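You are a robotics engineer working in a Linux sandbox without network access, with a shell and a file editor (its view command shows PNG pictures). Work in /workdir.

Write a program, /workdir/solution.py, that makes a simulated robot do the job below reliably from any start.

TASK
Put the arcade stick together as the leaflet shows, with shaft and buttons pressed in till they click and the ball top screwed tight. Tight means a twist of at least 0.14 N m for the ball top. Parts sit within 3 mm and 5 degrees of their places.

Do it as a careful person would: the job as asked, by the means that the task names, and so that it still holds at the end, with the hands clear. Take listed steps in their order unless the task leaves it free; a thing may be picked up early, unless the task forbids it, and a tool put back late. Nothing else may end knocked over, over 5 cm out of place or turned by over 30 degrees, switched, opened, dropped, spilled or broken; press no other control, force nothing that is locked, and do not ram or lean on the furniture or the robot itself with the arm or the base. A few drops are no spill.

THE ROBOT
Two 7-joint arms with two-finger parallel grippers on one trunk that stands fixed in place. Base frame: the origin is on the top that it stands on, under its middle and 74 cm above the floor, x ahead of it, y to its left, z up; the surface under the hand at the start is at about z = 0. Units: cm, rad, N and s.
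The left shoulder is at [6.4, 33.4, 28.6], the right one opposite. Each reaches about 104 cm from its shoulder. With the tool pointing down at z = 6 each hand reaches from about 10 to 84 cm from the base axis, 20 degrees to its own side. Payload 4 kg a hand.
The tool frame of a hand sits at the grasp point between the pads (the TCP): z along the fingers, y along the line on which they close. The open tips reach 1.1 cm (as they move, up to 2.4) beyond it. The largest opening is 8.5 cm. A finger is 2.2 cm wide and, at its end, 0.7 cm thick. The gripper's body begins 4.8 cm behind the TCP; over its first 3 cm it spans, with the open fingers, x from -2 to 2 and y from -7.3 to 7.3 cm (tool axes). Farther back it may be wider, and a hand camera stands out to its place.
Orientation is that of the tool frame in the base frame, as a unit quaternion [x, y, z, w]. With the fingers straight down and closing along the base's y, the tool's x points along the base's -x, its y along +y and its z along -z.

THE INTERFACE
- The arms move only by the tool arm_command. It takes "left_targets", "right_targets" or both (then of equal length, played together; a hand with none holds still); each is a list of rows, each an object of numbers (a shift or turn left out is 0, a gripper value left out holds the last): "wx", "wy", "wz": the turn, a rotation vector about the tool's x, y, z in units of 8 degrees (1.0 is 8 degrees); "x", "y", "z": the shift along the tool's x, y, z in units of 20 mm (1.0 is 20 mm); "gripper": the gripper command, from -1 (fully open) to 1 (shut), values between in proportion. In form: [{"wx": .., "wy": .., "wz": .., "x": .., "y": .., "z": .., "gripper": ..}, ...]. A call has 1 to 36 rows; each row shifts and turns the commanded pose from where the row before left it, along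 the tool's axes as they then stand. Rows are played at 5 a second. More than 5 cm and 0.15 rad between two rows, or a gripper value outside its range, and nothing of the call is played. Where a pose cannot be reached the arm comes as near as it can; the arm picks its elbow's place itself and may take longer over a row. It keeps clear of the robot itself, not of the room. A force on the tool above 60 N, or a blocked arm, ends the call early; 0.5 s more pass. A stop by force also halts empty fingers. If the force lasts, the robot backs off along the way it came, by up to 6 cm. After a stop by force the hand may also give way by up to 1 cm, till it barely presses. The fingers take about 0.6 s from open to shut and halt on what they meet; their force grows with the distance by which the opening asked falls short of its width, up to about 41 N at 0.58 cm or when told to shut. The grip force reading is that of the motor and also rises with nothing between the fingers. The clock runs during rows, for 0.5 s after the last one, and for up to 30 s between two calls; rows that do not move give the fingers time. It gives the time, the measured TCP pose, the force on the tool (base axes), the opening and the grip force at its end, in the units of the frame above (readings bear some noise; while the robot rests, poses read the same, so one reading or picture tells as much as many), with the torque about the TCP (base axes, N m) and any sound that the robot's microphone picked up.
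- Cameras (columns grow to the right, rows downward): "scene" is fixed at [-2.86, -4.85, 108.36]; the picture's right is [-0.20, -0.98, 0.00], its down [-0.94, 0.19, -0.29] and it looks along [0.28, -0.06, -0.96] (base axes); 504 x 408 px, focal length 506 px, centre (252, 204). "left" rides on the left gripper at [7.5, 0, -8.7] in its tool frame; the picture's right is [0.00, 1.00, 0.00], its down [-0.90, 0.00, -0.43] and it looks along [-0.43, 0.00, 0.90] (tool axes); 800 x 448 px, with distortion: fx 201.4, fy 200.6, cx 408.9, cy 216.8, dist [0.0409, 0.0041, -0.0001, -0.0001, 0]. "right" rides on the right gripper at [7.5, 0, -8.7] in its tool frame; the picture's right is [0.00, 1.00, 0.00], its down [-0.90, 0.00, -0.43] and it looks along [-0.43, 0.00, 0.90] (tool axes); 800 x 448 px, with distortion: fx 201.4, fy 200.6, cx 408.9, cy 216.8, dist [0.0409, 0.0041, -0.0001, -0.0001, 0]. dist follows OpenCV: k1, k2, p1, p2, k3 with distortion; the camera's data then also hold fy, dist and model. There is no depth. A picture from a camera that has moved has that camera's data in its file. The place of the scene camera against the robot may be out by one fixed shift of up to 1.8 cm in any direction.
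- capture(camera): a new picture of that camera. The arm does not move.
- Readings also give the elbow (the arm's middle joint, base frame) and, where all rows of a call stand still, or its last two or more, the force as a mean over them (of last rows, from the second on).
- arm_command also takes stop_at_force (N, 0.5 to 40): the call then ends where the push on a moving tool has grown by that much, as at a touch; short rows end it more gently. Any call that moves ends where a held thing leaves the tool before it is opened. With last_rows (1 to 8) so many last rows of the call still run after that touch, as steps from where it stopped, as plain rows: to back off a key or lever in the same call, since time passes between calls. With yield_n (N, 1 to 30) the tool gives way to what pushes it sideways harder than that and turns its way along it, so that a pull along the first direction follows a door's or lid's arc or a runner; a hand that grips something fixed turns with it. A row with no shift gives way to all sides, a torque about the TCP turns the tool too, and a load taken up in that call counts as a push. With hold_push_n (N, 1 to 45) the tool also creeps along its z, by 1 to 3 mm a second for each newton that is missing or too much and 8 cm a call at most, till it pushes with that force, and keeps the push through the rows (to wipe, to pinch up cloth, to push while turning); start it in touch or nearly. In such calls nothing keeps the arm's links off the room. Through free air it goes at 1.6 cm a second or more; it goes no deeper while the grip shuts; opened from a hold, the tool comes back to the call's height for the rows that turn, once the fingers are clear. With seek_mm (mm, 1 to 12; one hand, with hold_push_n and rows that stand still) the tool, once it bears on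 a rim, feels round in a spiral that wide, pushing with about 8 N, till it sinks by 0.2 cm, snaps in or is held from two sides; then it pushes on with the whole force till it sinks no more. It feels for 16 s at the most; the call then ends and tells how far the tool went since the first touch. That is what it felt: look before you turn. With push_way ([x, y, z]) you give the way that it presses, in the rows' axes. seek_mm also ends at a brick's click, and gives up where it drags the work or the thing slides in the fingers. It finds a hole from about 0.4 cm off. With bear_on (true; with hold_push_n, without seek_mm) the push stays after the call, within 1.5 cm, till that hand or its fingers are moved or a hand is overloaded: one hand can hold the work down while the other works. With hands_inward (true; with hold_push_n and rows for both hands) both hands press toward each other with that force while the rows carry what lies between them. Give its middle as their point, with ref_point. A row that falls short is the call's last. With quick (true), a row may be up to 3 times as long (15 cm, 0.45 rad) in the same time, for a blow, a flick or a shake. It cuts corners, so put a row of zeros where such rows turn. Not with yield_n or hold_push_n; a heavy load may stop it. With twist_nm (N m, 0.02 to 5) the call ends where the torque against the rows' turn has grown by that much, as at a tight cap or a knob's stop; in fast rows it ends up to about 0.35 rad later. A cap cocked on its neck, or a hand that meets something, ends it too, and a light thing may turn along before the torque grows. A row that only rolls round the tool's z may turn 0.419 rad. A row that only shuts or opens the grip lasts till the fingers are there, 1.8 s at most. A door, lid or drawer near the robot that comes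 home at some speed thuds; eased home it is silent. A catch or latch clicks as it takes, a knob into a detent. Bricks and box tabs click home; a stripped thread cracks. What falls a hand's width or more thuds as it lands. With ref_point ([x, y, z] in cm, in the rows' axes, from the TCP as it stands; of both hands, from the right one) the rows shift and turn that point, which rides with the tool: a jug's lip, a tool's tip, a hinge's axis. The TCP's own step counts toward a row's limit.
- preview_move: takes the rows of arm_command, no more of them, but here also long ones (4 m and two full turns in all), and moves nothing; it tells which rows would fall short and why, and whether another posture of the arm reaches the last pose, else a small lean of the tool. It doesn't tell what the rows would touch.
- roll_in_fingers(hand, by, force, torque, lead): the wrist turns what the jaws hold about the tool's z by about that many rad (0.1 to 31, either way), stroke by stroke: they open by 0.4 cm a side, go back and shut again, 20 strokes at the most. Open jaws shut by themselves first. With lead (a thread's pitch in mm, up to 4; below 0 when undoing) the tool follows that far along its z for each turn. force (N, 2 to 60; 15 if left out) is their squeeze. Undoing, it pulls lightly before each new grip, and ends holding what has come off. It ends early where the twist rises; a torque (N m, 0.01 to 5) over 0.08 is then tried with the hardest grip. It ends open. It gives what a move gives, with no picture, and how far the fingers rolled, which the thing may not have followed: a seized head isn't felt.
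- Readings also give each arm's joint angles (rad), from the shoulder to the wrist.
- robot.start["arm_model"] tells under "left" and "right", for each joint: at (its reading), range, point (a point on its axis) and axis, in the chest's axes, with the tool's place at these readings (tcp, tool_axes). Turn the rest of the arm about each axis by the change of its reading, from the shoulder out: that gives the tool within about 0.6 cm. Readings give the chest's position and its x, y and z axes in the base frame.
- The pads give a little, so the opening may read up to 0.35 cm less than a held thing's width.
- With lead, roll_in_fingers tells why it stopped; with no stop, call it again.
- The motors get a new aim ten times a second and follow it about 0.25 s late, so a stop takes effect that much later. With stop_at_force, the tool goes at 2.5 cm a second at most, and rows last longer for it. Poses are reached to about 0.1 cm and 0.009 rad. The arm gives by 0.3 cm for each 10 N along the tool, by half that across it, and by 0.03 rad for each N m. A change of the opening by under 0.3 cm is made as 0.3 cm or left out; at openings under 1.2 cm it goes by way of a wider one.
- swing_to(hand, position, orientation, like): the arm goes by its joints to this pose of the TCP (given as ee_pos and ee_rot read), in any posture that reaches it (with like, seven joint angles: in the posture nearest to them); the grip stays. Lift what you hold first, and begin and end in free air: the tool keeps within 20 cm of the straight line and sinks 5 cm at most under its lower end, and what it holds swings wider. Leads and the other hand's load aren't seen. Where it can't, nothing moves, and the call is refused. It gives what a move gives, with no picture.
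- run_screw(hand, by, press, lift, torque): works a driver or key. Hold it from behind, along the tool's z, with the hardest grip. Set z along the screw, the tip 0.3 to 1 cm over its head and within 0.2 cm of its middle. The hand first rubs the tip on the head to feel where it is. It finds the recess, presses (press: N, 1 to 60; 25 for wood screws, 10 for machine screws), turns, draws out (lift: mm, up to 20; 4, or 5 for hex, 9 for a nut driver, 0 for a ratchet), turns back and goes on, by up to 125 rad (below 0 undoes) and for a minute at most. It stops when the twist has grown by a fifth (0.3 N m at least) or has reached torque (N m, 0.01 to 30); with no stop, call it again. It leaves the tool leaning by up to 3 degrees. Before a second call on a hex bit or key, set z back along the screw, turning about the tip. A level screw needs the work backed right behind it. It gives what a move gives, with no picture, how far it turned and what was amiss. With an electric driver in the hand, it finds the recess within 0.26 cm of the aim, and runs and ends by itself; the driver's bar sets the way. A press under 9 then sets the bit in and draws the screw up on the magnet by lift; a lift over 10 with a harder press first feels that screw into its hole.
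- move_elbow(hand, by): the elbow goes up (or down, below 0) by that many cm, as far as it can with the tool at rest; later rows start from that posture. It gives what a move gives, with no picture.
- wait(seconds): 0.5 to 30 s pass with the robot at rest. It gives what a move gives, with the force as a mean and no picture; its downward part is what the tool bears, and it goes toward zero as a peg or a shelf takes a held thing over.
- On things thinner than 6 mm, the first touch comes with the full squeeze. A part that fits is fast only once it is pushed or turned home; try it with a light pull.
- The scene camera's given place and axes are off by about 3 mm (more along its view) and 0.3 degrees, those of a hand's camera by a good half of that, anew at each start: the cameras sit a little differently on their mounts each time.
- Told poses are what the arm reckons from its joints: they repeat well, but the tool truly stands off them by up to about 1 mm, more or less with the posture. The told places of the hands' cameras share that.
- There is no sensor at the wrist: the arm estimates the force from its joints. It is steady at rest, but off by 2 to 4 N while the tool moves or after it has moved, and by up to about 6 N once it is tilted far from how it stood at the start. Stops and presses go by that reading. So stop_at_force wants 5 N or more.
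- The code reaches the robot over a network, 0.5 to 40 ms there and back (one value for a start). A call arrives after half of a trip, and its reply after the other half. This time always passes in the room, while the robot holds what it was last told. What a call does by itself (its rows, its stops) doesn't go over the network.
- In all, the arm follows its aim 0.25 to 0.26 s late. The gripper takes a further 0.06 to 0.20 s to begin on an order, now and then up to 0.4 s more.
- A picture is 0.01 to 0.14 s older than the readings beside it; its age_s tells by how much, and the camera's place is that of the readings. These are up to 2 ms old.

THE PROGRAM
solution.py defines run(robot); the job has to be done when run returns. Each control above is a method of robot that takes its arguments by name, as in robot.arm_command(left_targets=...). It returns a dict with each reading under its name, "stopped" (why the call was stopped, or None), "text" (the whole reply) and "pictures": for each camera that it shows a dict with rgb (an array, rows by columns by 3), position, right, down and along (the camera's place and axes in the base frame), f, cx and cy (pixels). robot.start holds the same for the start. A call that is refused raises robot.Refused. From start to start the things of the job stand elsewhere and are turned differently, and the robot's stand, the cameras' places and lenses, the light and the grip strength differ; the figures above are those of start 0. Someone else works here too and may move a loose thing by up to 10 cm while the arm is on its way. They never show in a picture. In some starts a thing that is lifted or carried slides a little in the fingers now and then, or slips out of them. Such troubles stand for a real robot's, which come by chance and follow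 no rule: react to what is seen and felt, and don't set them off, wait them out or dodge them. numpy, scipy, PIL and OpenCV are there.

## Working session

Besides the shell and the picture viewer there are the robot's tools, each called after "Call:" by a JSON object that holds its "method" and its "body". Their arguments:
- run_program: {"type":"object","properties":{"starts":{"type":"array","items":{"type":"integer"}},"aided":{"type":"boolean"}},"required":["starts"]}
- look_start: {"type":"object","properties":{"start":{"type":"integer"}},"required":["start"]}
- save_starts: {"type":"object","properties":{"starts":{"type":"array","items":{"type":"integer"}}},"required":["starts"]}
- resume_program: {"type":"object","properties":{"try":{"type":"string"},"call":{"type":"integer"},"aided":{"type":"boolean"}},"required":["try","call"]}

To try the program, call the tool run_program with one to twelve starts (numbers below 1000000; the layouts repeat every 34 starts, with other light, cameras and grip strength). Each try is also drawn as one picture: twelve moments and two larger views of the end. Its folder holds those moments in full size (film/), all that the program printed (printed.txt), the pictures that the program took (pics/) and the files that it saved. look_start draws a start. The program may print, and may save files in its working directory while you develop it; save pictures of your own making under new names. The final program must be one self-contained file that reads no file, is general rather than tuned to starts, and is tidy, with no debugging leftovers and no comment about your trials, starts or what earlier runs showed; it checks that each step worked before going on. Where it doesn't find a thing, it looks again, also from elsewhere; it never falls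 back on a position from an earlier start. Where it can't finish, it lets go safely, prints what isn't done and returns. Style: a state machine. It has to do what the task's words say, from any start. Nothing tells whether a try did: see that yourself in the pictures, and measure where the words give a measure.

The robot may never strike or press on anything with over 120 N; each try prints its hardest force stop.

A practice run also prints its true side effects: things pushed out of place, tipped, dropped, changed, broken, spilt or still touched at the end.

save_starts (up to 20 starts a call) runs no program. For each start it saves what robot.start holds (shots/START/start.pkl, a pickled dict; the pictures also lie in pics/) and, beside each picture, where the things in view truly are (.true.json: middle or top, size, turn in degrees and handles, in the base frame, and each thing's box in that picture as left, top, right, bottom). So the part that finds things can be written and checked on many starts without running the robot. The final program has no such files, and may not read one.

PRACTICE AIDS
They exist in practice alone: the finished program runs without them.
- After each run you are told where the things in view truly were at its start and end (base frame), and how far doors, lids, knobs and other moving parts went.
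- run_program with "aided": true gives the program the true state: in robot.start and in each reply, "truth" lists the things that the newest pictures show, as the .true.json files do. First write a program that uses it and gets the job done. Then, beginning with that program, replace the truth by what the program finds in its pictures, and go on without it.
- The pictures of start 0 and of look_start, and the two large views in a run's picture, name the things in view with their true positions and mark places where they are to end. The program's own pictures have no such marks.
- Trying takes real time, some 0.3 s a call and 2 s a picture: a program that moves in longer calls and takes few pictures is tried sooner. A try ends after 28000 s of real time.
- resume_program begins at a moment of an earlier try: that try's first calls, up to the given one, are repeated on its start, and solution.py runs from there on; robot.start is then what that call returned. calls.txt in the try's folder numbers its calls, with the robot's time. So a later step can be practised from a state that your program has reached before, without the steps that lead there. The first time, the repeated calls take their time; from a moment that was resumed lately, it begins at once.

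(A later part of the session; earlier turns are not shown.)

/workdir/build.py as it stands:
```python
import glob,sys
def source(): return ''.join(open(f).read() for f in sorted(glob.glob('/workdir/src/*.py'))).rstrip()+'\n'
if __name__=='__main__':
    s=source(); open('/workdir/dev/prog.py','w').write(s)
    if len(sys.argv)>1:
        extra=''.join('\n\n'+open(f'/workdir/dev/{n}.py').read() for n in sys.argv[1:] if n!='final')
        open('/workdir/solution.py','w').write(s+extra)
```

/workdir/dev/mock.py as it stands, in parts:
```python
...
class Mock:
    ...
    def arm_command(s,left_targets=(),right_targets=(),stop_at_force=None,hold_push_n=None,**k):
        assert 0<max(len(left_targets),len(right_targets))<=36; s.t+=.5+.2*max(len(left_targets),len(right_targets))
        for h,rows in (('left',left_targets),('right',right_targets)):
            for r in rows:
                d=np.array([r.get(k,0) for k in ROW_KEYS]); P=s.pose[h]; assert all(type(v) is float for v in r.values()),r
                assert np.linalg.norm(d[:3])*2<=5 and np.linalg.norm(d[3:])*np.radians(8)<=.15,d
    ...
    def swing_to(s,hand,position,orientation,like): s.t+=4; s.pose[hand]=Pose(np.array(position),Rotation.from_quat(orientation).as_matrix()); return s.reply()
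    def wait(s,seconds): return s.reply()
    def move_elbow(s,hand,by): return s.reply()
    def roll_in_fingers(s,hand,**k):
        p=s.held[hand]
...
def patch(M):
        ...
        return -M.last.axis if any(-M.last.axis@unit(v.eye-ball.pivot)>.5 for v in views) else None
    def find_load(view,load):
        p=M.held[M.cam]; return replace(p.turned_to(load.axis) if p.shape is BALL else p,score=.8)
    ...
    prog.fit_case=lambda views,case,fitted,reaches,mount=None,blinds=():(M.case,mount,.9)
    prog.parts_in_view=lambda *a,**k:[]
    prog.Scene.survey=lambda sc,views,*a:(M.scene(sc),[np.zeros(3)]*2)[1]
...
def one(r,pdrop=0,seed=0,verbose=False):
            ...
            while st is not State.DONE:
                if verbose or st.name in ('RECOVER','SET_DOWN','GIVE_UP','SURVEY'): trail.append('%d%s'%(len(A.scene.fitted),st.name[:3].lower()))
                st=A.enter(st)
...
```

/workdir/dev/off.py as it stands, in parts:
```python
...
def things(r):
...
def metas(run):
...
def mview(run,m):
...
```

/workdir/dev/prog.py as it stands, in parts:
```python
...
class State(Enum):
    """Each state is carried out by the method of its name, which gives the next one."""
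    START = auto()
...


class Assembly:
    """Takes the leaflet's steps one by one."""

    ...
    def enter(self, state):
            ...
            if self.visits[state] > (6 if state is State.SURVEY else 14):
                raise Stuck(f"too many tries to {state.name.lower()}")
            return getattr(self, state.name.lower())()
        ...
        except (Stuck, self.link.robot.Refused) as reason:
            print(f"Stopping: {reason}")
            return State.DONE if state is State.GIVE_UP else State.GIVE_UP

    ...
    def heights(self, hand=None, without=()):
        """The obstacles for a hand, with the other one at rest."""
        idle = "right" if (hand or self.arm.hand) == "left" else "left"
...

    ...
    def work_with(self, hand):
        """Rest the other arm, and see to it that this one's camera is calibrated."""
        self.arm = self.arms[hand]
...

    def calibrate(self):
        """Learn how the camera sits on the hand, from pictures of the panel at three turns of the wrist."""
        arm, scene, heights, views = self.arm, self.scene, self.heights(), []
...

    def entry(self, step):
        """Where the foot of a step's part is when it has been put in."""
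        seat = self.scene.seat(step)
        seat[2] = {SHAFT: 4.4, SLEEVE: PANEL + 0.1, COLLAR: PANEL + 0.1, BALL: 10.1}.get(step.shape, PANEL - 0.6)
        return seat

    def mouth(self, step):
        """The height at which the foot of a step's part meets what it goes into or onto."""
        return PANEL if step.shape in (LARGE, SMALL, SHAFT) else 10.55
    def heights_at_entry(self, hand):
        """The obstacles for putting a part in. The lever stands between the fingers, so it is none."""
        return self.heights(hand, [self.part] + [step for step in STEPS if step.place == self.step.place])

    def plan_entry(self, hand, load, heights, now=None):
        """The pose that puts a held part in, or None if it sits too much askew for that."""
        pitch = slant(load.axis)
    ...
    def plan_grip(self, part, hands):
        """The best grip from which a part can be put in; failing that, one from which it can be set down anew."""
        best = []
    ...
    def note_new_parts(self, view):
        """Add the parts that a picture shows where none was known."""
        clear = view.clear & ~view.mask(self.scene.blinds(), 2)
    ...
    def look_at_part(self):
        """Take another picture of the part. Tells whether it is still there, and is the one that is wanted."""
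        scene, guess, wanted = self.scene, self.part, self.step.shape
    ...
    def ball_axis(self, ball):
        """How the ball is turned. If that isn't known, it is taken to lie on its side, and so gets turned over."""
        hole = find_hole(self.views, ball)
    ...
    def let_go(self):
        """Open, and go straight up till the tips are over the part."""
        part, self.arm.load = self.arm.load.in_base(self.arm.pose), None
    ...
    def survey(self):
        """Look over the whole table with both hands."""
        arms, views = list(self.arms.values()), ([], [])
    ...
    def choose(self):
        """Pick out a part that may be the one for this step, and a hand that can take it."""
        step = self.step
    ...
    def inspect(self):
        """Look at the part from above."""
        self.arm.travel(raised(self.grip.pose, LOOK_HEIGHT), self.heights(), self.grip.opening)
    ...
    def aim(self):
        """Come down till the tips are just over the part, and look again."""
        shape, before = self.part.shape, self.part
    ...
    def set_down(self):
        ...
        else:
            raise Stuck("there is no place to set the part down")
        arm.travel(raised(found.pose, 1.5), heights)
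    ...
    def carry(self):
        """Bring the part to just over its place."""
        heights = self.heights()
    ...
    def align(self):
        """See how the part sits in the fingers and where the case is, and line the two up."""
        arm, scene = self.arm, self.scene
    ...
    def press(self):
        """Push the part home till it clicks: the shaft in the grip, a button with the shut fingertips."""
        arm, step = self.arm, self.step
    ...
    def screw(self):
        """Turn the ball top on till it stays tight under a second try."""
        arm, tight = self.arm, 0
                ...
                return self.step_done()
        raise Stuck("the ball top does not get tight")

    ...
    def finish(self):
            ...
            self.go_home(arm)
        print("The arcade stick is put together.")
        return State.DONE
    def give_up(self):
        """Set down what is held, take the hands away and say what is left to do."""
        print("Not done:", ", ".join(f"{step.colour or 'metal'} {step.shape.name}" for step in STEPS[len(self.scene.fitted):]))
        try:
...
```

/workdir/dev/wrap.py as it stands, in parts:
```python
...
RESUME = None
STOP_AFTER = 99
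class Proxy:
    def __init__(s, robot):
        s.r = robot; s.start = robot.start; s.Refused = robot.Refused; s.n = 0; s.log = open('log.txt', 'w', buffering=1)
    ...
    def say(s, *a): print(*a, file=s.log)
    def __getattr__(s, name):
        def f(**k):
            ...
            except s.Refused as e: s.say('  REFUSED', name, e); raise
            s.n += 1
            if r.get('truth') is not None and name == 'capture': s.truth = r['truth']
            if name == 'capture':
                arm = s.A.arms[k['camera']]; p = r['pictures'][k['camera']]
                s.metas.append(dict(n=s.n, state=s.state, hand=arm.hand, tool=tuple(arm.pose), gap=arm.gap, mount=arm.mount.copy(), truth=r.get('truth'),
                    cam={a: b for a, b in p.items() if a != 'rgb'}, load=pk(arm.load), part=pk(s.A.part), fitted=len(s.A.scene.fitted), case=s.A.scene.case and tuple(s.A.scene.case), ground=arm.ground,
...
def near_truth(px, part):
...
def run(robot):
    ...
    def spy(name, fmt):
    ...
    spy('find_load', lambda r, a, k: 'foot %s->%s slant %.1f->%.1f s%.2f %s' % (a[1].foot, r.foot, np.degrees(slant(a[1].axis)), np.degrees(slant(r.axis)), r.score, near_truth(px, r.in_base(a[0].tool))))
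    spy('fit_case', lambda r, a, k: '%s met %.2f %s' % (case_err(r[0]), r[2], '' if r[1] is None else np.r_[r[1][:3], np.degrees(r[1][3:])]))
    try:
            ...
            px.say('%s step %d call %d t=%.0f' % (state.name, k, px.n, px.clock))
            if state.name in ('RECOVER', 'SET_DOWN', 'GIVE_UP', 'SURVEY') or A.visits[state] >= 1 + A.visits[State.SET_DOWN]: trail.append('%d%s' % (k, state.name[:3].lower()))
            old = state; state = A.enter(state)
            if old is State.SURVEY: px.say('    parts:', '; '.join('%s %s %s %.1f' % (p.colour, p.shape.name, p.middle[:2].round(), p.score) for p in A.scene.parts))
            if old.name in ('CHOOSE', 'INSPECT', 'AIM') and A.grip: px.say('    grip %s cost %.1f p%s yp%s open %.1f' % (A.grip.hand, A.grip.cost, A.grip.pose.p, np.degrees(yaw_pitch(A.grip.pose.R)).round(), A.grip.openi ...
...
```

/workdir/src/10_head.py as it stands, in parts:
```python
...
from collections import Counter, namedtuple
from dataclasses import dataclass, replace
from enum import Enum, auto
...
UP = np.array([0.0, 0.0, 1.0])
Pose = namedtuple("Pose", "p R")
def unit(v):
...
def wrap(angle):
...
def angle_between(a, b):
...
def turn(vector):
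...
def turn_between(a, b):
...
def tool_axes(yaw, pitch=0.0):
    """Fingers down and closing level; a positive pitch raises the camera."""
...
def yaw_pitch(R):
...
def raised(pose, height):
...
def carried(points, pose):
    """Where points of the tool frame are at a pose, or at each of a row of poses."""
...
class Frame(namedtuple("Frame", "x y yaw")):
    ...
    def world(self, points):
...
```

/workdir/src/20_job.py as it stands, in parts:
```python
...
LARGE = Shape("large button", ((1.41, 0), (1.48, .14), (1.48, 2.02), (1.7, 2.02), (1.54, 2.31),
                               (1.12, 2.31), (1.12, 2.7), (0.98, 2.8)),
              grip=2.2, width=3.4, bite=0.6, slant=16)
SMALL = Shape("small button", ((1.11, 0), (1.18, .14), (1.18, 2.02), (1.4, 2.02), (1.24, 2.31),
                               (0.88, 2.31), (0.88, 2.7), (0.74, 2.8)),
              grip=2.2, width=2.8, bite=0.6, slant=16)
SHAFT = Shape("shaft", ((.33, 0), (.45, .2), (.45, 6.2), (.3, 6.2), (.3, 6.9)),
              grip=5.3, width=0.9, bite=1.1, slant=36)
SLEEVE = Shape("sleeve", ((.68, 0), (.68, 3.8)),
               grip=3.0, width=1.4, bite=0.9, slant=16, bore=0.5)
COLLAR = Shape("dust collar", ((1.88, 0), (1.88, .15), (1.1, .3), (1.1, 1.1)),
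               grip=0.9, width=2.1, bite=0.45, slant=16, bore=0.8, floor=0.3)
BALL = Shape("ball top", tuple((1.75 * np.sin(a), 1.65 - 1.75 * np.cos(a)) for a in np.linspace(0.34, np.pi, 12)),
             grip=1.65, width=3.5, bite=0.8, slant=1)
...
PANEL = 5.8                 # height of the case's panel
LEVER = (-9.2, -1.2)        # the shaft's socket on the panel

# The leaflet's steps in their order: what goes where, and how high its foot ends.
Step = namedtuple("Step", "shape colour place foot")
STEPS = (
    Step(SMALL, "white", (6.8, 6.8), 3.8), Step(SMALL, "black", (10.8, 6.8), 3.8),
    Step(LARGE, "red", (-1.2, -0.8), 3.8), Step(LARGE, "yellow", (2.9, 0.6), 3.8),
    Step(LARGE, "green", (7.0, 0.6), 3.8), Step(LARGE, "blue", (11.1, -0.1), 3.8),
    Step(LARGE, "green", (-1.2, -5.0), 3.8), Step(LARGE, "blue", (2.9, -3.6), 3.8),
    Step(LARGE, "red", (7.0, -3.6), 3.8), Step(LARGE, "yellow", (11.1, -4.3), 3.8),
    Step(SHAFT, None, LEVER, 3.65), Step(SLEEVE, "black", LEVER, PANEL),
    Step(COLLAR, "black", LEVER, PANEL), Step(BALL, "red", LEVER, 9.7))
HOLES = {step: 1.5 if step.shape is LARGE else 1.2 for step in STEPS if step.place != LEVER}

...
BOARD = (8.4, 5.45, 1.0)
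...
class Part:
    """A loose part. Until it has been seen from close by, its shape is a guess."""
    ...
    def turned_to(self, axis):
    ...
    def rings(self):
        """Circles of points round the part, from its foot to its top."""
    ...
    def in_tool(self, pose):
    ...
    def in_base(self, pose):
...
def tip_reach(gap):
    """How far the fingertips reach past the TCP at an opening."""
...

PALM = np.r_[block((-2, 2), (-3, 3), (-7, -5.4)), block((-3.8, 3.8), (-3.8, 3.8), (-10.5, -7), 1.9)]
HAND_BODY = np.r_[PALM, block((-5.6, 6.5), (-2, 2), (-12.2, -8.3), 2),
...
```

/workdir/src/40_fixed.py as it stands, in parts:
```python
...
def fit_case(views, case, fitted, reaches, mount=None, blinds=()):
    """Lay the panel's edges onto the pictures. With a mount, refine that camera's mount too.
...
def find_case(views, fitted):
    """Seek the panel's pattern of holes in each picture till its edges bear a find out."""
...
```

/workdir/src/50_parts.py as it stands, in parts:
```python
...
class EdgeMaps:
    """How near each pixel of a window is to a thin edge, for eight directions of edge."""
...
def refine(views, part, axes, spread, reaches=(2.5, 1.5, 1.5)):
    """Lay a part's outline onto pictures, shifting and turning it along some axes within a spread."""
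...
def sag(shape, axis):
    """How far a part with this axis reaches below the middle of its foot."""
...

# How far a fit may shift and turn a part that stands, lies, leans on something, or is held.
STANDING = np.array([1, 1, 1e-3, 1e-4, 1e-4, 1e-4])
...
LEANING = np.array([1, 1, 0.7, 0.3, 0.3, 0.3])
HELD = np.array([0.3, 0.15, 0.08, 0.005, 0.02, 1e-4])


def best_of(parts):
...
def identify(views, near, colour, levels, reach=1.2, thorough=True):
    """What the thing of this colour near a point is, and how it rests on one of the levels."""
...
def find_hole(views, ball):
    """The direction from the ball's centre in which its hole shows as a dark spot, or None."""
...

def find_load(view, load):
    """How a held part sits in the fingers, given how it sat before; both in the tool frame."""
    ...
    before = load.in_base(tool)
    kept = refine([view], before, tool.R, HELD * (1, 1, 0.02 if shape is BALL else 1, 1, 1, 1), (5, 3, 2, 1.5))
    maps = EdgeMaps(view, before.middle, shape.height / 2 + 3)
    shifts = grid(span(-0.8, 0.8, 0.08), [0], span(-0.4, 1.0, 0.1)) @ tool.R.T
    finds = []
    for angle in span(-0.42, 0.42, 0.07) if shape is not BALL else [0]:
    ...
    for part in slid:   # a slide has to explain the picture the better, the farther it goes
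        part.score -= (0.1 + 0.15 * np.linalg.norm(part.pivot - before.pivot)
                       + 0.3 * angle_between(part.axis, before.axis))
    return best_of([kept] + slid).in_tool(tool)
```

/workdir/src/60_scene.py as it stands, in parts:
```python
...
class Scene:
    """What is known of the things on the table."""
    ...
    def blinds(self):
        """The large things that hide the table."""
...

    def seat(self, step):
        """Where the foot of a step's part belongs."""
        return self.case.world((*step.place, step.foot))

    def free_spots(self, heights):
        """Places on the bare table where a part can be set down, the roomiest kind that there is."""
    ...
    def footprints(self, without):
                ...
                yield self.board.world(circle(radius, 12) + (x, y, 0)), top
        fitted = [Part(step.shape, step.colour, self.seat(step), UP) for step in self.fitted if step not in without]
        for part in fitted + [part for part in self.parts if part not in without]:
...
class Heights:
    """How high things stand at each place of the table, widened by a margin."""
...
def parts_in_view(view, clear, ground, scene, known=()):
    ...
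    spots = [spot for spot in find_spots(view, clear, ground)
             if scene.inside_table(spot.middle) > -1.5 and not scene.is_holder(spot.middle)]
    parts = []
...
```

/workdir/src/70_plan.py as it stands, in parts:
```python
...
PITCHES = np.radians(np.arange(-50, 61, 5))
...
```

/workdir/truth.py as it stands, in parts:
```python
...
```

```bash
cd /workdir; python - <<'E'
def sub(f,a,b,n=1):
    s=open(f).read(); assert s.count(a)>=1,(f,a); open(f,'w').write(s.replace(a,b) if n==0 else s.replace(a,b,n))
H,J,V,F,PA,S,PL,AR,M=['src/'+n for n in '10_head.py 20_job.py 30_view.py 40_fixed.py 50_parts.py 60_scene.py 70_plan.py 80_arm.py 90_machine.py'.split()]
sub(PA,'def find_load(view, load):','def find_load(view, load, doubtful):')
sub(PA,'''(5, 3, 2, 1.5))
    maps = EdgeMaps(view, before''','''(5, 3, 2, 1.5))
    if kept.score > 0.42 and not doubtful:
        return kept.in_tool(tool)
    maps = EdgeMaps(view, before''')
sub(PA,'part.score -= (0.1 + 0.15','part.score -= (0.12 + 0.15')
sub(PA,'+ 0.3 * angle_between(part.axis, before.axis))','+ 0.5 * angle_between(part.axis, before.axis))')
sub(J,'''PALM = np.r_''','''CAMERA = np.array([7.5, 0.0, -8.7])
PALM = np.r_''')
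sub(J,'''LEVER = (-9.2, -1.2)        # the shaft's socket on the panel
''','''LEVER = (-9.2, -1.2)        # the shaft's socket on the panel
STUD = 10.55                # height of the top of the fitted shaft
''')
sub(J,'''# The leaflet's steps in their order: what goes where, and how high its foot ends.
Step = namedtuple("Step", "shape colour place foot")
STEPS = (
    Step(SMALL, "white", (6.8, 6.8), 3.8), Step(SMALL, "black", (10.8, 6.8), 3.8),
    Step(LARGE, "red", (-1.2, -0.8), 3.8), Step(LARGE, "yellow", (2.9, 0.6), 3.8),
    Step(LARGE, "green", (7.0, 0.6), 3.8), Step(LARGE, "blue", (11.1, -0.1), 3.8),
    Step(LARGE, "green", (-1.2, -5.0), 3.8), Step(LARGE, "blue", (2.9, -3.6), 3.8),
    Step(LARGE, "red", (7.0, -3.6), 3.8), Step(LARGE, "yellow", (11.1, -4.3), 3.8),
    Step(SHAFT, None, LEVER, 3.65), Step(SLEEVE, "black", LEVER, PANEL),
    Step(COLLAR, "black", LEVER, PANEL), Step(BALL, "red", LEVER, 9.7))
''','''
@dataclass(frozen=True, eq=False)
class Step:
    """What goes where on the panel, and the heights of its foot on the way in."""
    shape: Shape
    colour: str
    place: tuple
    mouth: float = PANEL            # where it meets what it goes into or onto
    entry: float = PANEL - 0.6      # how far the hand leads it
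    caught: float = PANEL - 0.35    # from where on it can no longer be stray
    foot: float = 3.8               # where it ends


STEPS = (
    Step(SMALL, "white", (6.8, 6.8)), Step(SMALL, "black", (10.8, 6.8)),
    Step(LARGE, "red", (-1.2, -0.8)), Step(LARGE, "yellow", (2.9, 0.6)),
    Step(LARGE, "green", (7.0, 0.6)), Step(LARGE, "blue", (11.1, -0.1)),
    Step(LARGE, "green", (-1.2, -5.0)), Step(LARGE, "blue", (2.9, -3.6)),
    Step(LARGE, "red", (7.0, -3.6)), Step(LARGE, "yellow", (11.1, -4.3)),
    Step(SHAFT, None, LEVER, entry=4.4, caught=5.1, foot=3.65),
    Step(SLEEVE, "black", LEVER, mouth=STUD, entry=PANEL + 0.1, caught=7.0, foot=PANEL),
    Step(COLLAR, "black", LEVER, mouth=STUD, entry=PANEL + 0.1, caught=7.0, foot=PANEL),
    Step(BALL, "red", LEVER, mouth=STUD, entry=STUD - 0.45, caught=STUD + 0.25, foot=9.75))
''')
sub(S,'''    def seat(self, step):
        """Where the foot of a step's part belongs."""
        return self.case.world((*step.place, step.foot))
''','''    def entry(self, step):
        """Where the hand leads the foot of a step's part."""
        return self.case.world((*step.place, step.entry))

    def seated(self, step):
        """A step's part as it belongs."""
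        return Part(step.shape, step.colour, self.case.world((*step.place, step.foot)), UP)
''')
sub(S,'[Part(step.shape, step.colour, self.seat(step), UP) for step in self.fitted','[self.seated(step) for step in self.fitted')
sub(PA,'''HELD = np.array([0.3, 0.15, 0.08, 0.005, 0.02, 1e-4])
''','''HELD = np.array([0.3, 0.15, 0.08, 0.005, 0.02, 1e-4])
SEATED = np.array([0.03, 0.03, 0.3, 1e-4, 1e-4, 1e-4])
''')
sub(PA,'leans on something, or is held.','leans on something, is held, or is in its place.')
E
cat > src/90_machine.py <<'E'
# --------------------------------------------------------- the state machine

# Rounds of poses to look from, as (x, y, yaw in degrees) of the left and of the right hand.
SURVEYS = (
    (((47, 42, 90), (47, -42, -90)), ((34, 12, 90), (30, -44, -90)),
     ((16, 17, 60), (16, -20, -60)), ((30, 44, 90), (34, -14, -90))),
    (((50, 46, 140), (46, -52, -150)), ((46, 6, 100), (24, -50, -150)),
     ((22, 12, 130), (22, -16, -130)), ((24, 46, 150), (46, -16, -100))))
# Sideways shifts, in the tool frame, for one try after another to put a part in.
NUDGES = np.array([(0, 0, 0), (0, 0, 0), (.12, 0, 0), (-.12, 0, 0), (0, .12, 0), (0, -.12, 0), (.25, 0, 0), (-.25, 0, 0)])


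class State(Enum):
    """Each state is carried out by the method of its name, which gives the next one."""
    START = auto()
    SURVEY = auto()
    CHOOSE = auto()
    INSPECT = auto()
    AIM = auto()
    GRASP = auto()
    SET_DOWN = auto()
    CARRY = auto()
    ALIGN = auto()
    INSERT = auto()
    PRESS = auto()
    THREAD = auto()
    SCREW = auto()
    CHECK = auto()
    RECOVER = auto()
    SEEK = auto()
    FINISH = auto()
    GIVE_UP = auto()
    DONE = auto()


class Assembly:
    """Takes the leaflet's steps one by one."""

    def __init__(self, robot):
        self.link = Link(robot)
        self.arms = {hand: Arm(self.link, hand) for hand in SHOULDERS}
        self.scene = Scene()
        self.arm = self.arms["left"]    # the arm at work; the other one rests
        self.part = None                # the part that is being fetched
        self.views = []                 # pictures of it
        self.grip = None
        self.aim_at = None              # the pose that takes the held part into its place
        self.misses = 0                 # tries in vain to put the held part in
        self.surveys = cycle(SURVEYS)
        self.visits = Counter()         # of each state, within the present step

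    def run(self):
        state = State.START
        while state is not State.DONE:
            state = self.enter(state)

    def enter(self, state):
        self.visits[state] += 1
        try:
            if self.visits[state] > (6 if state is State.SURVEY else 24):
                raise Stuck(f"too many tries to {state.name.lower()}")
            return getattr(self, state.name.lower())()
        except Blocked:
            self.arm.shunned.append(self.arm.goal)
            return State.RECOVER
        except Dropped:
            return State.SEEK
        except (Stuck, self.link.robot.Refused) as reason:
            print(f"Stopping: {reason}")
            return State.DONE if state is State.GIVE_UP else State.GIVE_UP

    # ---- planning

    @property
    def step(self):
        return STEPS[len(self.scene.fitted)]

    def heights(self, hand=None, without=()):
        """The obstacles for a hand, with the other one at rest."""
        hand = hand or self.arm.hand
        idle = self.arms["right" if hand == "left" else "left"]
        return Heights(self.scene, idle.home, without, self.arms[hand].shunned)

    def heights_at_entry(self, hand):
        """The obstacles for putting a part in. The lever stands between the fingers, so it is none."""
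        return self.heights(hand, [self.part] + [step for step in STEPS if step.place == self.step.place])

    def plan_entry(self, hand, load, heights, now=None):
        """The pose that puts a held part in, or None if it sits too much askew for that."""
        pitch = slant(load.axis)
        if abs(pitch) > np.radians(load.shape.slant + (0 if now is None else 6)):
            return None
        found = placing(hand, load, [self.scene.entry(self.step)], pitch, heights, now)
        return found if np.isfinite(found.cost) else None

    def plan_grip(self, part, hands):
        """The best grip from which a part can be put in; failing that, one from which it can be set down anew."""
        best = []
        for hand in hands:
            heights, at_entry = self.heights(hand, [self.part]), self.heights_at_entry(hand)
            now, entries, options = self.arms[hand].pose, {}, []
            for grip in sorted(grips(hand, part, heights), key=lambda grip: grip.cost)[:300]:
                load = part.in_tool(grip.pose)
                key = tuple(np.round(np.r_[load.foot, load.axis], 2))
                if key not in entries:
                    entries[key] = self.plan_entry(hand, load, at_entry)
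                askew = abs(slant(load.axis))
                after = entries[key].cost if entries[key] else 9 + 2 * askew + 8 * (askew > PITCHES[-2])
                cost = grip.cost + after + effort(hand, now, grip.pose) + 0.8 * (hand != self.arm.hand)
                options.append(grip._replace(cost=cost))
            for grip in sorted(options, key=lambda grip: grip.cost)[:6]:
                if route(hand, now, raised(grip.pose, LOOK_HEIGHT), np.concatenate(hand_points(grip.opening)), heights):
                    best.append(grip)
                    break
        return min(best, key=lambda grip: grip.cost, default=None)

    def plan_set_down(self, heights):
        """A pose that stands the held part on a free place, as upright as the hand can."""
        arm, spots = self.arm, self.scene.free_spots(heights)
        spots = spots[np.abs(np.linalg.norm(spots[:, :2] - SHOULDERS[arm.hand][:2], axis=1) - 45) < 16]
        wanted = slant(arm.load.axis)
        pitches = np.r_[PITCHES, np.clip(wanted, PITCHES[0], PITCHES[-1])]
        for pitch in sorted(pitches, key=lambda pitch: abs(wrap(pitch - wanted))) if len(spots) else ():
            lift = sag(arm.load.shape, tool_axes(0, pitch) @ arm.load.axis)
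            found = placing(arm.hand, arm.load, spots[::len(spots) // 50 + 1] + lift * UP, pitch, heights, arm.pose)
            if np.isfinite(found.cost):
                return found.pose
        raise Stuck("there is no place to set the part down")

    # ---- looking

    def over_panel(self, twist, z):
        """A pose from which the hand at work sees the panel."""
        middle = self.scene.case.world((3, 0, 0))
        bearing = np.arctan2(*(middle - SHOULDERS[self.arm.hand])[1::-1])
        return Pose(middle + z * UP, tool_axes(bearing + np.pi + twist * self.arm.side))

    def calibrate(self):
        """Learn how the camera sits on the hand, from pictures of the panel at three turns of the wrist."""
        arm, scene, heights, views = self.arm, self.scene, self.heights(), []
        for twist, z in ((-2.0, 21), (-0.9, max(14, heights.loose + 5)), (0.3, 18)):
            with suppress(Blocked):
                arm.travel(self.over_panel(twist, z), heights, 8.5)
            views.append(arm.look())
        case, _, met = fit_case(views, scene.case, scene.fitted, (10, 6, 3))
        if met < 0.3:
            case = find_case(views, scene.fitted) or case
        case, mount, met = fit_case(views, case, scene.fitted, (4, 2.5, 1.5), arm.mount)
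        if met > 0.6:
            scene.case, arm.mount, arm.calibrated = case, mount, True

    def refit_case(self, view, part):
        """Bring the case's place up to date from a picture in which a part may hide some of it."""
        scene = self.scene
        case, _, met = fit_case([view], scene.case, scene.fitted, (5, 3, 2, 1.5), blinds=[np.concatenate(part.rings())])
        if met > 0.4:
            scene.case = case
        return met > 0.4

    def note_new_parts(self, view):
        """Add the parts that a picture shows where none was known."""
        clear = view.clear & ~view.mask(self.scene.blinds(), 2)
        known = self.scene.parts
        known += [part for part in parts_in_view(view, clear, self.arm.ground, self.scene, known) if part.score > 0.4]

    def look_at_part(self):
        """Take another picture of the part. Tells whether it is still there, and is the one that is wanted."""
        scene, guess, wanted = self.scene, self.part, self.step.shape
        self.views = self.views[-1:] + [self.arm.look()]
        first = len(self.views) == 1
        scene.parts.remove(guess)
        levels = [BOARD[2]] if guess.colour is None else scene.levels(guess.middle)
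        part = identify(self.views, guess.middle, guess.colour, levels, 1.5 if first else 0.6)
        found = bool(part.score > 0.4)
        alike = first and {part.shape, wanted} == {LARGE, BALL}    # as they are from high above
        part = replace(part, shape=wanted, axis=UP) if alike else replace(part, sure=found)
        if found and part.shape is wanted is BALL:
            part = part.turned_to(self.ball_axis(part))
        self.part = part
        scene.parts += [part] * found
        if first or not found:
            self.note_new_parts(self.views[-1])
        return found and part.shape is wanted

    def ball_axis(self, ball):
        """How the ball is turned. If that isn't known, it is taken to lie on its side, and so gets turned over."""
        hole = find_hole(self.views, ball)
        if hole is not None:
            self.scene.ball_axis = -hole
        if self.scene.ball_axis is not None:
            return self.scene.ball_axis
        return turn(0.8 * self.visits[State.SET_DOWN] * UP) @ unit((ball.foot - SHOULDERS[self.arm.hand]) * (1, 1, 0))

    # ---- moving

    def go_home(self, arm):
        if np.linalg.norm(arm.pose.p - arm.home.p) > 1:
            try:
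                arm.travel(arm.home, self.heights(arm.hand))
            except Blocked:
                arm.swing_home()

    def work_with(self, hand):
        """Rest the other arm, and see to it that this one's camera is calibrated."""
        self.arm = self.arms[hand]
        for arm in self.arms.values():
            if arm is not self.arm:
                self.go_home(arm)
        if not self.arm.calibrated:
            self.calibrate()

    def let_go(self):
        """Open, and go straight up till the tips are over the part."""
        part, self.arm.load = self.arm.load.in_base(self.arm.pose), None
        self.arm.set_gap(release_gap(part.shape))
        rise = self.arm.pose.p[2] - self.arm.aim.p[2] + part.shape.height - part.shape.grip + part.shape.bite + 0.8
        self.arm.move(raised(self.arm.aim, rise))
        return part

    def try_again(self):
        """Lift a part that hasn't gone in. If it touched too early, it lies farther along the camera's sight."""
        arm, step = self.arm, self.step
        early = arm.load.in_base(arm.pose).foot[2] - step.mouth + 0.05
        if 0.2 < early < 1.0:
            sight = arm.load.foot - CAMERA
            arm.load = replace(arm.load, foot=arm.load.foot + sight * early / -(arm.pose.R @ sight)[2])
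        self.misses += 1
        arm.move(raised(arm.aim, step.mouth + 1.6 - arm.load.in_base(arm.aim).foot[2]))
        return State.SET_DOWN if self.misses == len(NUDGES) else State.ALIGN

    def step_done(self):
        self.scene.fitted.append(self.step)
        self.visits.clear()
        for arm in self.arms.values():
            arm.shunned = []
        return State.CHOOSE if len(self.scene.fitted) < len(STEPS) else State.FINISH

    # ---- states

    def start(self):
        for arm in self.arms.values():
            arm.swing_home()
        return State.SURVEY

    def survey(self):
        """Look over the whole table with both hands."""
        arms, views = list(self.arms.values()), ([], [])
        for arm in arms:
            self.go_home(arm)
        for places in next(self.surveys):
            rows = {}
            for arm, (x, y, yaw) in zip(arms, places):
                goal = Pose(np.array([x, y, HOME_HEIGHT]), tool_axes(np.radians(yaw)))
                rows[arm.hand] = arm.rows([sweep(arm.hand, arm.aim, goal)], 4.5)
                rows[arm.hand][0]["gripper"] = -1.0
            self.link.play(rows)
            for arm, some in zip(arms, views):
                arm.reckon()
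                some.append(arm.look())
        self.link.play({arm.hand: arm.rows([sweep(arm.hand, arm.aim, arm.home)], 4.5) for arm in arms})
        for arm in arms:
            arm.reckon()
            if arm.swivelled(0.5):
                arm.swing_home()
        grounds = self.scene.survey(views)
        if grounds is None:
            return State.SURVEY
        for arm, ground in zip(arms, grounds):
            arm.ground = ground
        return State.CHOOSE

    def choose(self):
        """Pick out a part that may be the one for this step, and a hand that can take it."""
        step = self.step
        parts = [part for part in self.scene.parts
                 if part.shape is step.shape is SHAFT
                 or part.colour == step.colour and (part.shape is step.shape or not part.sure)]
        for part in sorted(parts, key=lambda part: (part.shape is not step.shape, part.score < 0.5)):
            part.shape, self.part, self.views = step.shape, part, []
            self.grip = self.plan_grip(part, SHOULDERS)
            if self.grip is None and not part.sure:
                self.grip = self.plan_grip(replace(part, foot=part.foot + 3 * UP), SHOULDERS)
            if self.grip is not None:
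                self.work_with(self.grip.hand)
                return State.INSPECT
        return State.SURVEY

    def inspect(self):
        """Look at the part from above."""
        self.arm.travel(raised(self.grip.pose, LOOK_HEIGHT), self.heights(), self.grip.opening, self.grip.pose)
        if not self.look_at_part():
            return State.CHOOSE
        self.grip = self.plan_grip(self.part, [self.arm.hand])
        return State.CHOOSE if self.grip is None else State.AIM

    def aim(self):
        """Come down till the tips are just over the part, and look again."""
        over = max(ring[:, 2].max() for ring in self.part.rings()) + 1.5
        lowest = carried(hand_points(self.grip.opening)[0], self.grip.pose)[:, 2].min()
        last = self.grip
        self.arm.travel(raised(last.pose, max(over, 4.5) - lowest), self.heights(), last.opening, last.pose)
        if not self.look_at_part():
            return State.CHOOSE
        self.grip = self.plan_grip(self.part, [self.arm.hand])
        if self.grip is None:
            return State.CHOOSE
        turned = turn_between(last.pose, self.grip.pose)
        return State.GRASP if turned < 0.2 and np.linalg.norm(last.pose.p - self.grip.pose.p) < 1.5 else State.AIM

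    def grasp(self):
        """Go down round the part, shut, and check the width of what the fingers hold."""
        arm, goal, shape = self.arm, self.grip.pose, self.part.shape
        arm.move(raised(goal, arm.aim.p[2] - goal.p[2]), gap=self.grip.opening)
        if not arm.feel_to(goal.p[2], 8):
            raise Blocked
        arm.set_gap(0)
        if abs(arm.gap - shape.width) > 0.35:
            arm.set_gap(self.grip.opening)
            raise Blocked
        load = self.part.in_tool(arm.pose)
        arm.load, self.misses = replace(load, foot=load.foot * (1, 0, 1), axis=unit(load.axis * (1, 0, 1))), 0
        self.scene.parts.remove(self.part)
        if shape is SHAFT:
            arm.feel_to(goal.p[2] + 2.2, 15)
        return State.CARRY

    def set_down(self):
        """Stand the part on the table, to take it anew."""
        arm, heights = self.arm, self.heights()
        goal = self.plan_set_down(heights)
        arm.travel(raised(goal, 1.5), heights, then=goal)
        arm.feel_to(goal.p[2] - 0.05, 6, 0.3)
        part = replace(self.let_go(), sure=False, score=1.0)
        if part.shape is BALL and self.scene.ball_axis is not None:
            self.scene.ball_axis = UP if part.axis[2] > 0.98 else part.axis
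        self.scene.parts.insert(0, part)
        return State.CHOOSE

    def carry(self):
        """Bring the part to just over its place."""
        arm, step, heights = self.arm, self.step, self.heights()
        found = self.plan_entry(arm.hand, arm.load, self.heights_at_entry(arm.hand), arm.pose)
        if found is None or step.shape is BALL and self.scene.ball_axis is not UP:
            return State.SET_DOWN
        self.aim_at = found.pose
        arm.travel(raised(found.pose, max(step.mouth, heights.loose) + 1.6 - step.entry), heights, then=found.pose)
        return State.ALIGN

    def align(self):
        """See how the part sits in the fingers and where the case is, and line the two up."""
        arm, scene = self.arm, self.scene
        view = arm.look()
        arm.load = find_load(view, arm.load, self.misses > 1)
        if not self.refit_case(view, arm.load.in_base(view.tool)):
            arm.move(raised(arm.aim, max(24 - arm.aim.p[2], 0)))
            scene.case = find_case([arm.look()], scene.fitted) or scene.case
            return State.CARRY
        upright = angle_between(view.tool.R @ arm.load.axis, UP) < 0.03
        R = view.tool.R if upright else tool_axes(yaw_pitch(self.aim_at.R)[0], slant(arm.load.axis))
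        last, self.aim_at = self.aim_at, Pose(scene.entry(self.step) - R @ (arm.load.foot + NUDGES[self.misses]), R)
        if np.linalg.norm(self.aim_at.p - last.p) > 0.8 or angle_between(R[:, 2], last.R[:, 2]) > 0.06:
            return State.CARRY
        return State.INSERT

    def insert(self):
        """Lead the part in, gently at first, and feel whether it has gone far enough."""
        arm, step = self.arm, self.step
        depth, self.link.clicks = self.aim_at.p[2], 0
        R = arm.aim.R if turn_between(arm.aim, self.aim_at) < 0.012 else self.aim_at.R
        above = Pose(self.aim_at.p + (step.mouth + 0.4 - step.entry) * UP, R)

        def caught():
            return arm.pose.p[2] - depth < step.caught - step.entry

        arm.move(Pose(above.p + (arm.aim.p[2] - above.p[2]) * UP, R), 0.8)
        if arm.feel_to(above.p[2], 7):
            arm.settle(above, 0.12 if step in HOLES else 0.07)
            arm.feel_to(depth, 7, 0.25)
        if step.shape in (SHAFT, SLEEVE, COLLAR) and not caught():
            arm.push(10, seek_mm=3)
        if step.shape is not BALL and not caught():
            arm.feel_to(depth, 14, 0.25)
        if not caught():
            return self.try_again()
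        if step.shape in (SLEEVE, COLLAR):
            self.let_go()
            return State.CHECK
        return State.THREAD if step.shape is BALL else State.PRESS

    def press(self):
        """Push the part home till it clicks: the shaft in the grip, a button with the shut fingertips."""
        arm, step = self.arm, self.step
        if step.shape is SHAFT:
            arm.push(25)
        self.let_go()
        if not self.link.clicks:
            R = arm.aim.R
            top = self.scene.seated(step).foot + step.shape.height * UP
            edge = np.array([-1.1 * np.clip(R[2, 0] * 20, -1, 1), 0, tip_reach(0)])
            touch = Pose(top - R @ edge, R)
            arm.move(raised(touch, 1.6), gap=0)
            arm.feel_to(touch.p[2] + 0.2, 8)
            for force in (25, 35, 45):
                if not self.link.clicks:
                    arm.push(force)
            if not self.link.clicks:
                arm.feel_to(arm.aim.p[2] - 8 * GIVE, 8, 0.1)
            arm.move(raised(touch, 1.5))
        return self.step_done() if self.link.clicks else State.CHECK

    def thread(self):
        """Start the ball top on its thread, and try it with a light pull before the fingers ever open."""
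        arm = self.arm
        arm.push(6, roll=1.2)
        resting = arm.pose
        arm.move(Pose(resting.p, arm.aim.R), 0.3)
        fast = not arm.feel_to(resting.p[2] + 1.0, 6, 0.15)
        if fast:
            arm.move(Pose(resting.p, arm.aim.R), 0.3)
            return State.SCREW
        self.misses += 1
        if self.misses % 3 == 0:
            self.scene.ball_axis = None
        return State.CARRY

    def screw(self):
        """Turn the ball top on till it stays tight under a second try."""
        arm, tight = self.arm, 0
        arm.load = None
        for _ in range(8):
            reply = self.link.call("roll_in_fingers", hand=arm.hand, by=20, force=20, torque=0.35, lead=1.0)
            tight = tight + 1 if "torque" in str(reply["stopped"]) else 0
            if tight == 2:
                break
        arm.reckon()
        arm.set_gap(5.5)
        arm.move(raised(arm.aim, 4))
        if tight < 2 and self.is_seated():
            raise Stuck("the ball top does not get tight")
        return State.CHECK

    def is_seated(self):
        """Whether a picture from where the hand is shows this step's part in its place."""
        view = self.arm.look()
        self.refit_case(view, self.scene.seated(self.step))
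        seated = self.scene.seated(self.step)
        seen = refine([view], seated, np.eye(3), SEATED, (4, 2.5, 1.5))
        return seen.score > 0.3 and abs(seen.foot[2] - seated.foot[2]) < 0.3

    def check(self):
        """See that the part sits in its place, if need be from several sides."""
        arm = self.arm
        top = max(self.heights().loose, self.step.foot + self.step.shape.height)
        arm.move(raised(arm.aim, top + 3.5 - arm.aim.p[2]), gap=7)
        if self.is_seated():
            return self.step_done()
        for twist in (-1.5, -0.3, 0.9):
            pose = self.over_panel(twist, top + 5)
            with suppress(Blocked):
                arm.travel(Pose(self.scene.case.world((*self.step.place, top + 5)), pose.R), self.heights())
            if self.is_seated():
                return self.step_done()
        return State.SEEK

    def recover(self):
        """After a move that didn't get there, go straight up, untangle the arm if it recurs, and plan anew."""
        arm = self.arm
        arm.feel_to(max(arm.aim.p[2] + 1, 16), 30)
        if self.visits[State.RECOVER] % 3 == 0:
            arm.swing_home()
        return State.CHOOSE if arm.load is None else State.CARRY

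    def seek(self):
        """The part is neither in the fingers nor in its place: let it come to rest, and look for it."""
        arm = self.arm
        arm.load = None
        if self.step.shape is BALL:
            self.scene.ball_axis = None
        self.link.call("wait", seconds=1.5)
        arm.feel_to(max(arm.aim.p[2] + 1, 16), 30)
        return State.SURVEY

    def finish(self):
        for arm in self.arms.values():
            self.go_home(arm)
        print("The arcade stick is put together.")
        return State.DONE

    def give_up(self):
        """Say what is left to do, set down what is held, and take the hands away."""
        print("Not done:", ", ".join(f"{step.colour or 'metal'} {step.shape.name}" for step in STEPS[len(self.scene.fitted):]))
        with suppress(Dropped, Blocked, Stuck):
            if self.arm.load is not None:
                self.set_down()
        for arm in self.arms.values():
            with suppress(Dropped):
                self.go_home(arm)
        return State.DONE


def run(robot):
    Assembly(robot).run()
E
sed -i 's/^from dataclasses import/from contextlib import suppress\nfrom dataclasses import/' src/10_head.py
python - <<'E'
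def sub(f,a,b,n=1):
    s=open(f).read(); assert s.count(a)>=1,(f,a); open(f,'w').write(s.replace(a,b) if n==0 else s.replace(a,b,n))
W='/workdir/dev/wrap.py'; K='/workdir/dev/mock.py'
sub(W,"            s.n += 1\n","""            s.n += 1
            if name == 'preview_move':
                if 'every row' not in r['text']: s.say('  %d preview n%d' % (s.n, len(list(k.values())[0])), r['text'][:200])
                return r
""")
sub(W,"STOP_AFTER = 99\n","STOP_AFTER = 99\nSKIP_TO = 0\n")
sub(W,"            if old is State.SURVEY: px.say(","            if old is State.SURVEY and len(A.scene.fitted) < SKIP_TO: A.scene.fitted = list(STEPS[:SKIP_TO])\n            if old is State.SURVEY: px.say(")
sub(W,"    spy('fit_case'","    spy('refine', lambda r, a, k: a[3] is SEATED and 'seated s%.2f dz %.2f %s' % (r.score, r.foot[2] - a[1].foot[2], near_truth(px, r)))\n    spy('fit_case'")
sub(W,"('RECOVER', 'SET_DOWN', 'GIVE_UP', 'SURVEY') or","('RECOVER', 'SET_DOWN', 'GIVE_UP', 'SURVEY', 'SEEK') or")
sub(K,"('RECOVER','SET_DOWN','GIVE_UP','SURVEY')","('RECOVER','SET_DOWN','GIVE_UP','SURVEY','SEEK')")
sub(K,"def find_load(view,load):","def find_load(view,load,doubt):")
sub(K,"    def wait(s","    def preview_move(s,**k): return dict(text='')\n    def wait(s")
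sub(K,"        for h,rows in (('left',left_targets),('right',right_targets)):\n","""        for h,rows in (('left',left_targets),('right',right_targets)):
            if stop_at_force==6 and rows and rows[0]['z']<0 and s.held[h] is not None and s.held[h].in_base(s.pose[h]).axis[2]>.99: return s.reply(stopped='force')
""")
sub(K,"    prog.parts_in_view=","    prog.refine=lambda views,part,*a:replace(part,score=.8*any(p.shape is part.shape for p in M.fixed))\n    prog.parts_in_view=")
E
cd dev; time python mock.py 0 0 1 2 4 7 10 13 17 22 23
```

```text
0 OK  14 t364 strain 0.97 cpu 11 [] 0sur 3set 
1 OK  14 t368 strain 0.98 cpu 11 [] 0sur 4set 
2 OK  14 t385 strain 0.97 cpu 10 [] 0sur 5set 
4 OK  14 t397 strain 0.99 cpu 11 [] 0sur 4set 9set 
7 OK  14 t377 strain 1.36 cpu 10 [] 0sur 5set 
10 OK  14 t378 strain 1.00 cpu 11 [] 0sur 6set 
13 OK  14 t399 strain 1.00 cpu 12 [] 0sur 13set 13set 13set 
17 OK  14 t447 strain 1.01 cpu 13 [] 0sur 0set 4set 6set 8set 12set 
22 OK  14 t411 strain 1.00 cpu 11 [] 0sur 6set 8set 11set 
23 OK  14 t409 strain 1.00 cpu 11 [] 0sur 2set 11set 
real	1m52.772s
user	1m52.046s
sys	0m0.844s
```

```bash
cd /workdir; sed -i 's/NUDGES\[self.misses\]/nudge/; s/^        last, self.aim_at = self.aim_at, Pose(scene.entry/        nudge = NUDGES[self.misses % len(NUDGES)]\n&/; s/if self.misses == len(NUDGES) else/if self.misses >= len(NUDGES) else/' src/90_machine.py; cd dev; cat > t19.py <<'E'
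from off import *
from multiprocessing import Pool
def one(run):
    r=int(run.split('start')[1])
    if run.startswith('014'): vs=survey(r); views=([v for v in vs[1::2]],[v for v in vs[0::2]])
    else:
        ms=metas(run)[:8]; views=tuple([mview(run,m) for m in ms if m['hand']==h] for h in ('left','right'))
    sc=Scene(); sc.survey(views); T=things(r%34)
    b=[t for t in T if 'board' in t['name']][0]; sh=[t for t in T if 'lever' in t['name']][0]
    loose=[t for t in T if t['name'].split()[0] in ('large','small','shaft','dust','ball')]
    miss=[t['name'] for t in loose if not any(np.linalg.norm((p.middle-t['centre'])[:2])<1.5 for p in sc.parts)]
    extra=[(p.colour,p.middle.round()[:2].tolist(),round(p.score,1)) for p in sc.parts if p.colour and not any(np.linalg.norm((p.middle-t['centre'])[:2])<1.5 for t in loose)]
    s=[p for p in sc.parts if p.colour is None]
    return '%s shaft %s s%.2f miss %s extra %s'%(run,s and '%.1f'%np.linalg.norm((s[0].middle-sh['centre'])[:2]),s[0].score if s else 0,miss,extra)
if __name__=='__main__':
    runs=sorted(r.split('/')[-1] for p in sys.argv[1:] for r in glob.glob('/workdir/runs/%s_*'%p))
    for o in map(one,runs): print(o)
E
time python t19.py 014 017 019 | cut -c1-150; nproc
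```

```text
014_start1 shaft 0.3 s0.43 miss [] extra []
014_start13 shaft 0.5 s0.42 miss [] extra []
014_start14 shaft 0.2 s0.39 miss [] extra []
014_start17 shaft 0.5 s0.33 miss [] extra []
014_start19 shaft 0.5 s0.42 miss [] extra []
014_start2 shaft 0.4 s0.37 miss [] extra []
014_start22 shaft 0.6 s0.34 miss [] extra []
014_start23 shaft 0.1 s0.40 miss [] extra []
014_start24 shaft 0.3 s0.31 miss [] extra []
014_start31 shaft 0.1 s0.39 miss [] extra []
014_start4 shaft 0.4 s0.38 miss [] extra []
014_start7 shaft 0.5 s0.46 miss [] extra []
017_start0 shaft 0.0 s0.44 miss [] extra []
017_start1 shaft 0.3 s0.43 miss [] extra [('black', [41.0, 23.0], np.float64(0.5))]
019_start10 shaft 0.5 s0.43 miss [] extra []
019_start11 shaft 0.3 s0.45 miss [] extra [('black', [76.0, 43.0], np.float64(0.6))]
019_start13 shaft 0.4 s0.41 miss [] extra []
019_start17 shaft 0.5 s0.30 miss [] extra []
019_start2 shaft 0.4 s0.40 miss [] extra []
019_start3 shaft 0.3 s0.41 miss [] extra []
019_start4 shaft 0.4 s0.37 miss [] extra []
019_start5 shaft 0.4 s0.42 miss [] extra []
019_start6 shaft 0.5 s0.42 miss [] extra []
019_start7 shaft 0.5 s0.40 miss [] extra []
019_start8 shaft 0.6 s0.43 miss [] extra []
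019_start9 shaft 0.3 s0.40 miss [] extra []
2
real	1m10.271s
user	1m9.050s
sys	0m2.032s
```

```bash
cd /workdir; sed -i 's/scene.inside_table(spot.middle) > -1.5/scene.inside_table(spot.middle) > 1.5/' src/60_scene.py; sed -i 's/^SKIP_TO = .*/SKIP_TO = 10/' dev/wrap.py; python build.py wrap; python -m pyflakes solution.py 2>&1 | head; python -c "import solution"
```

```text
python3.13: No module named pyflakes
```

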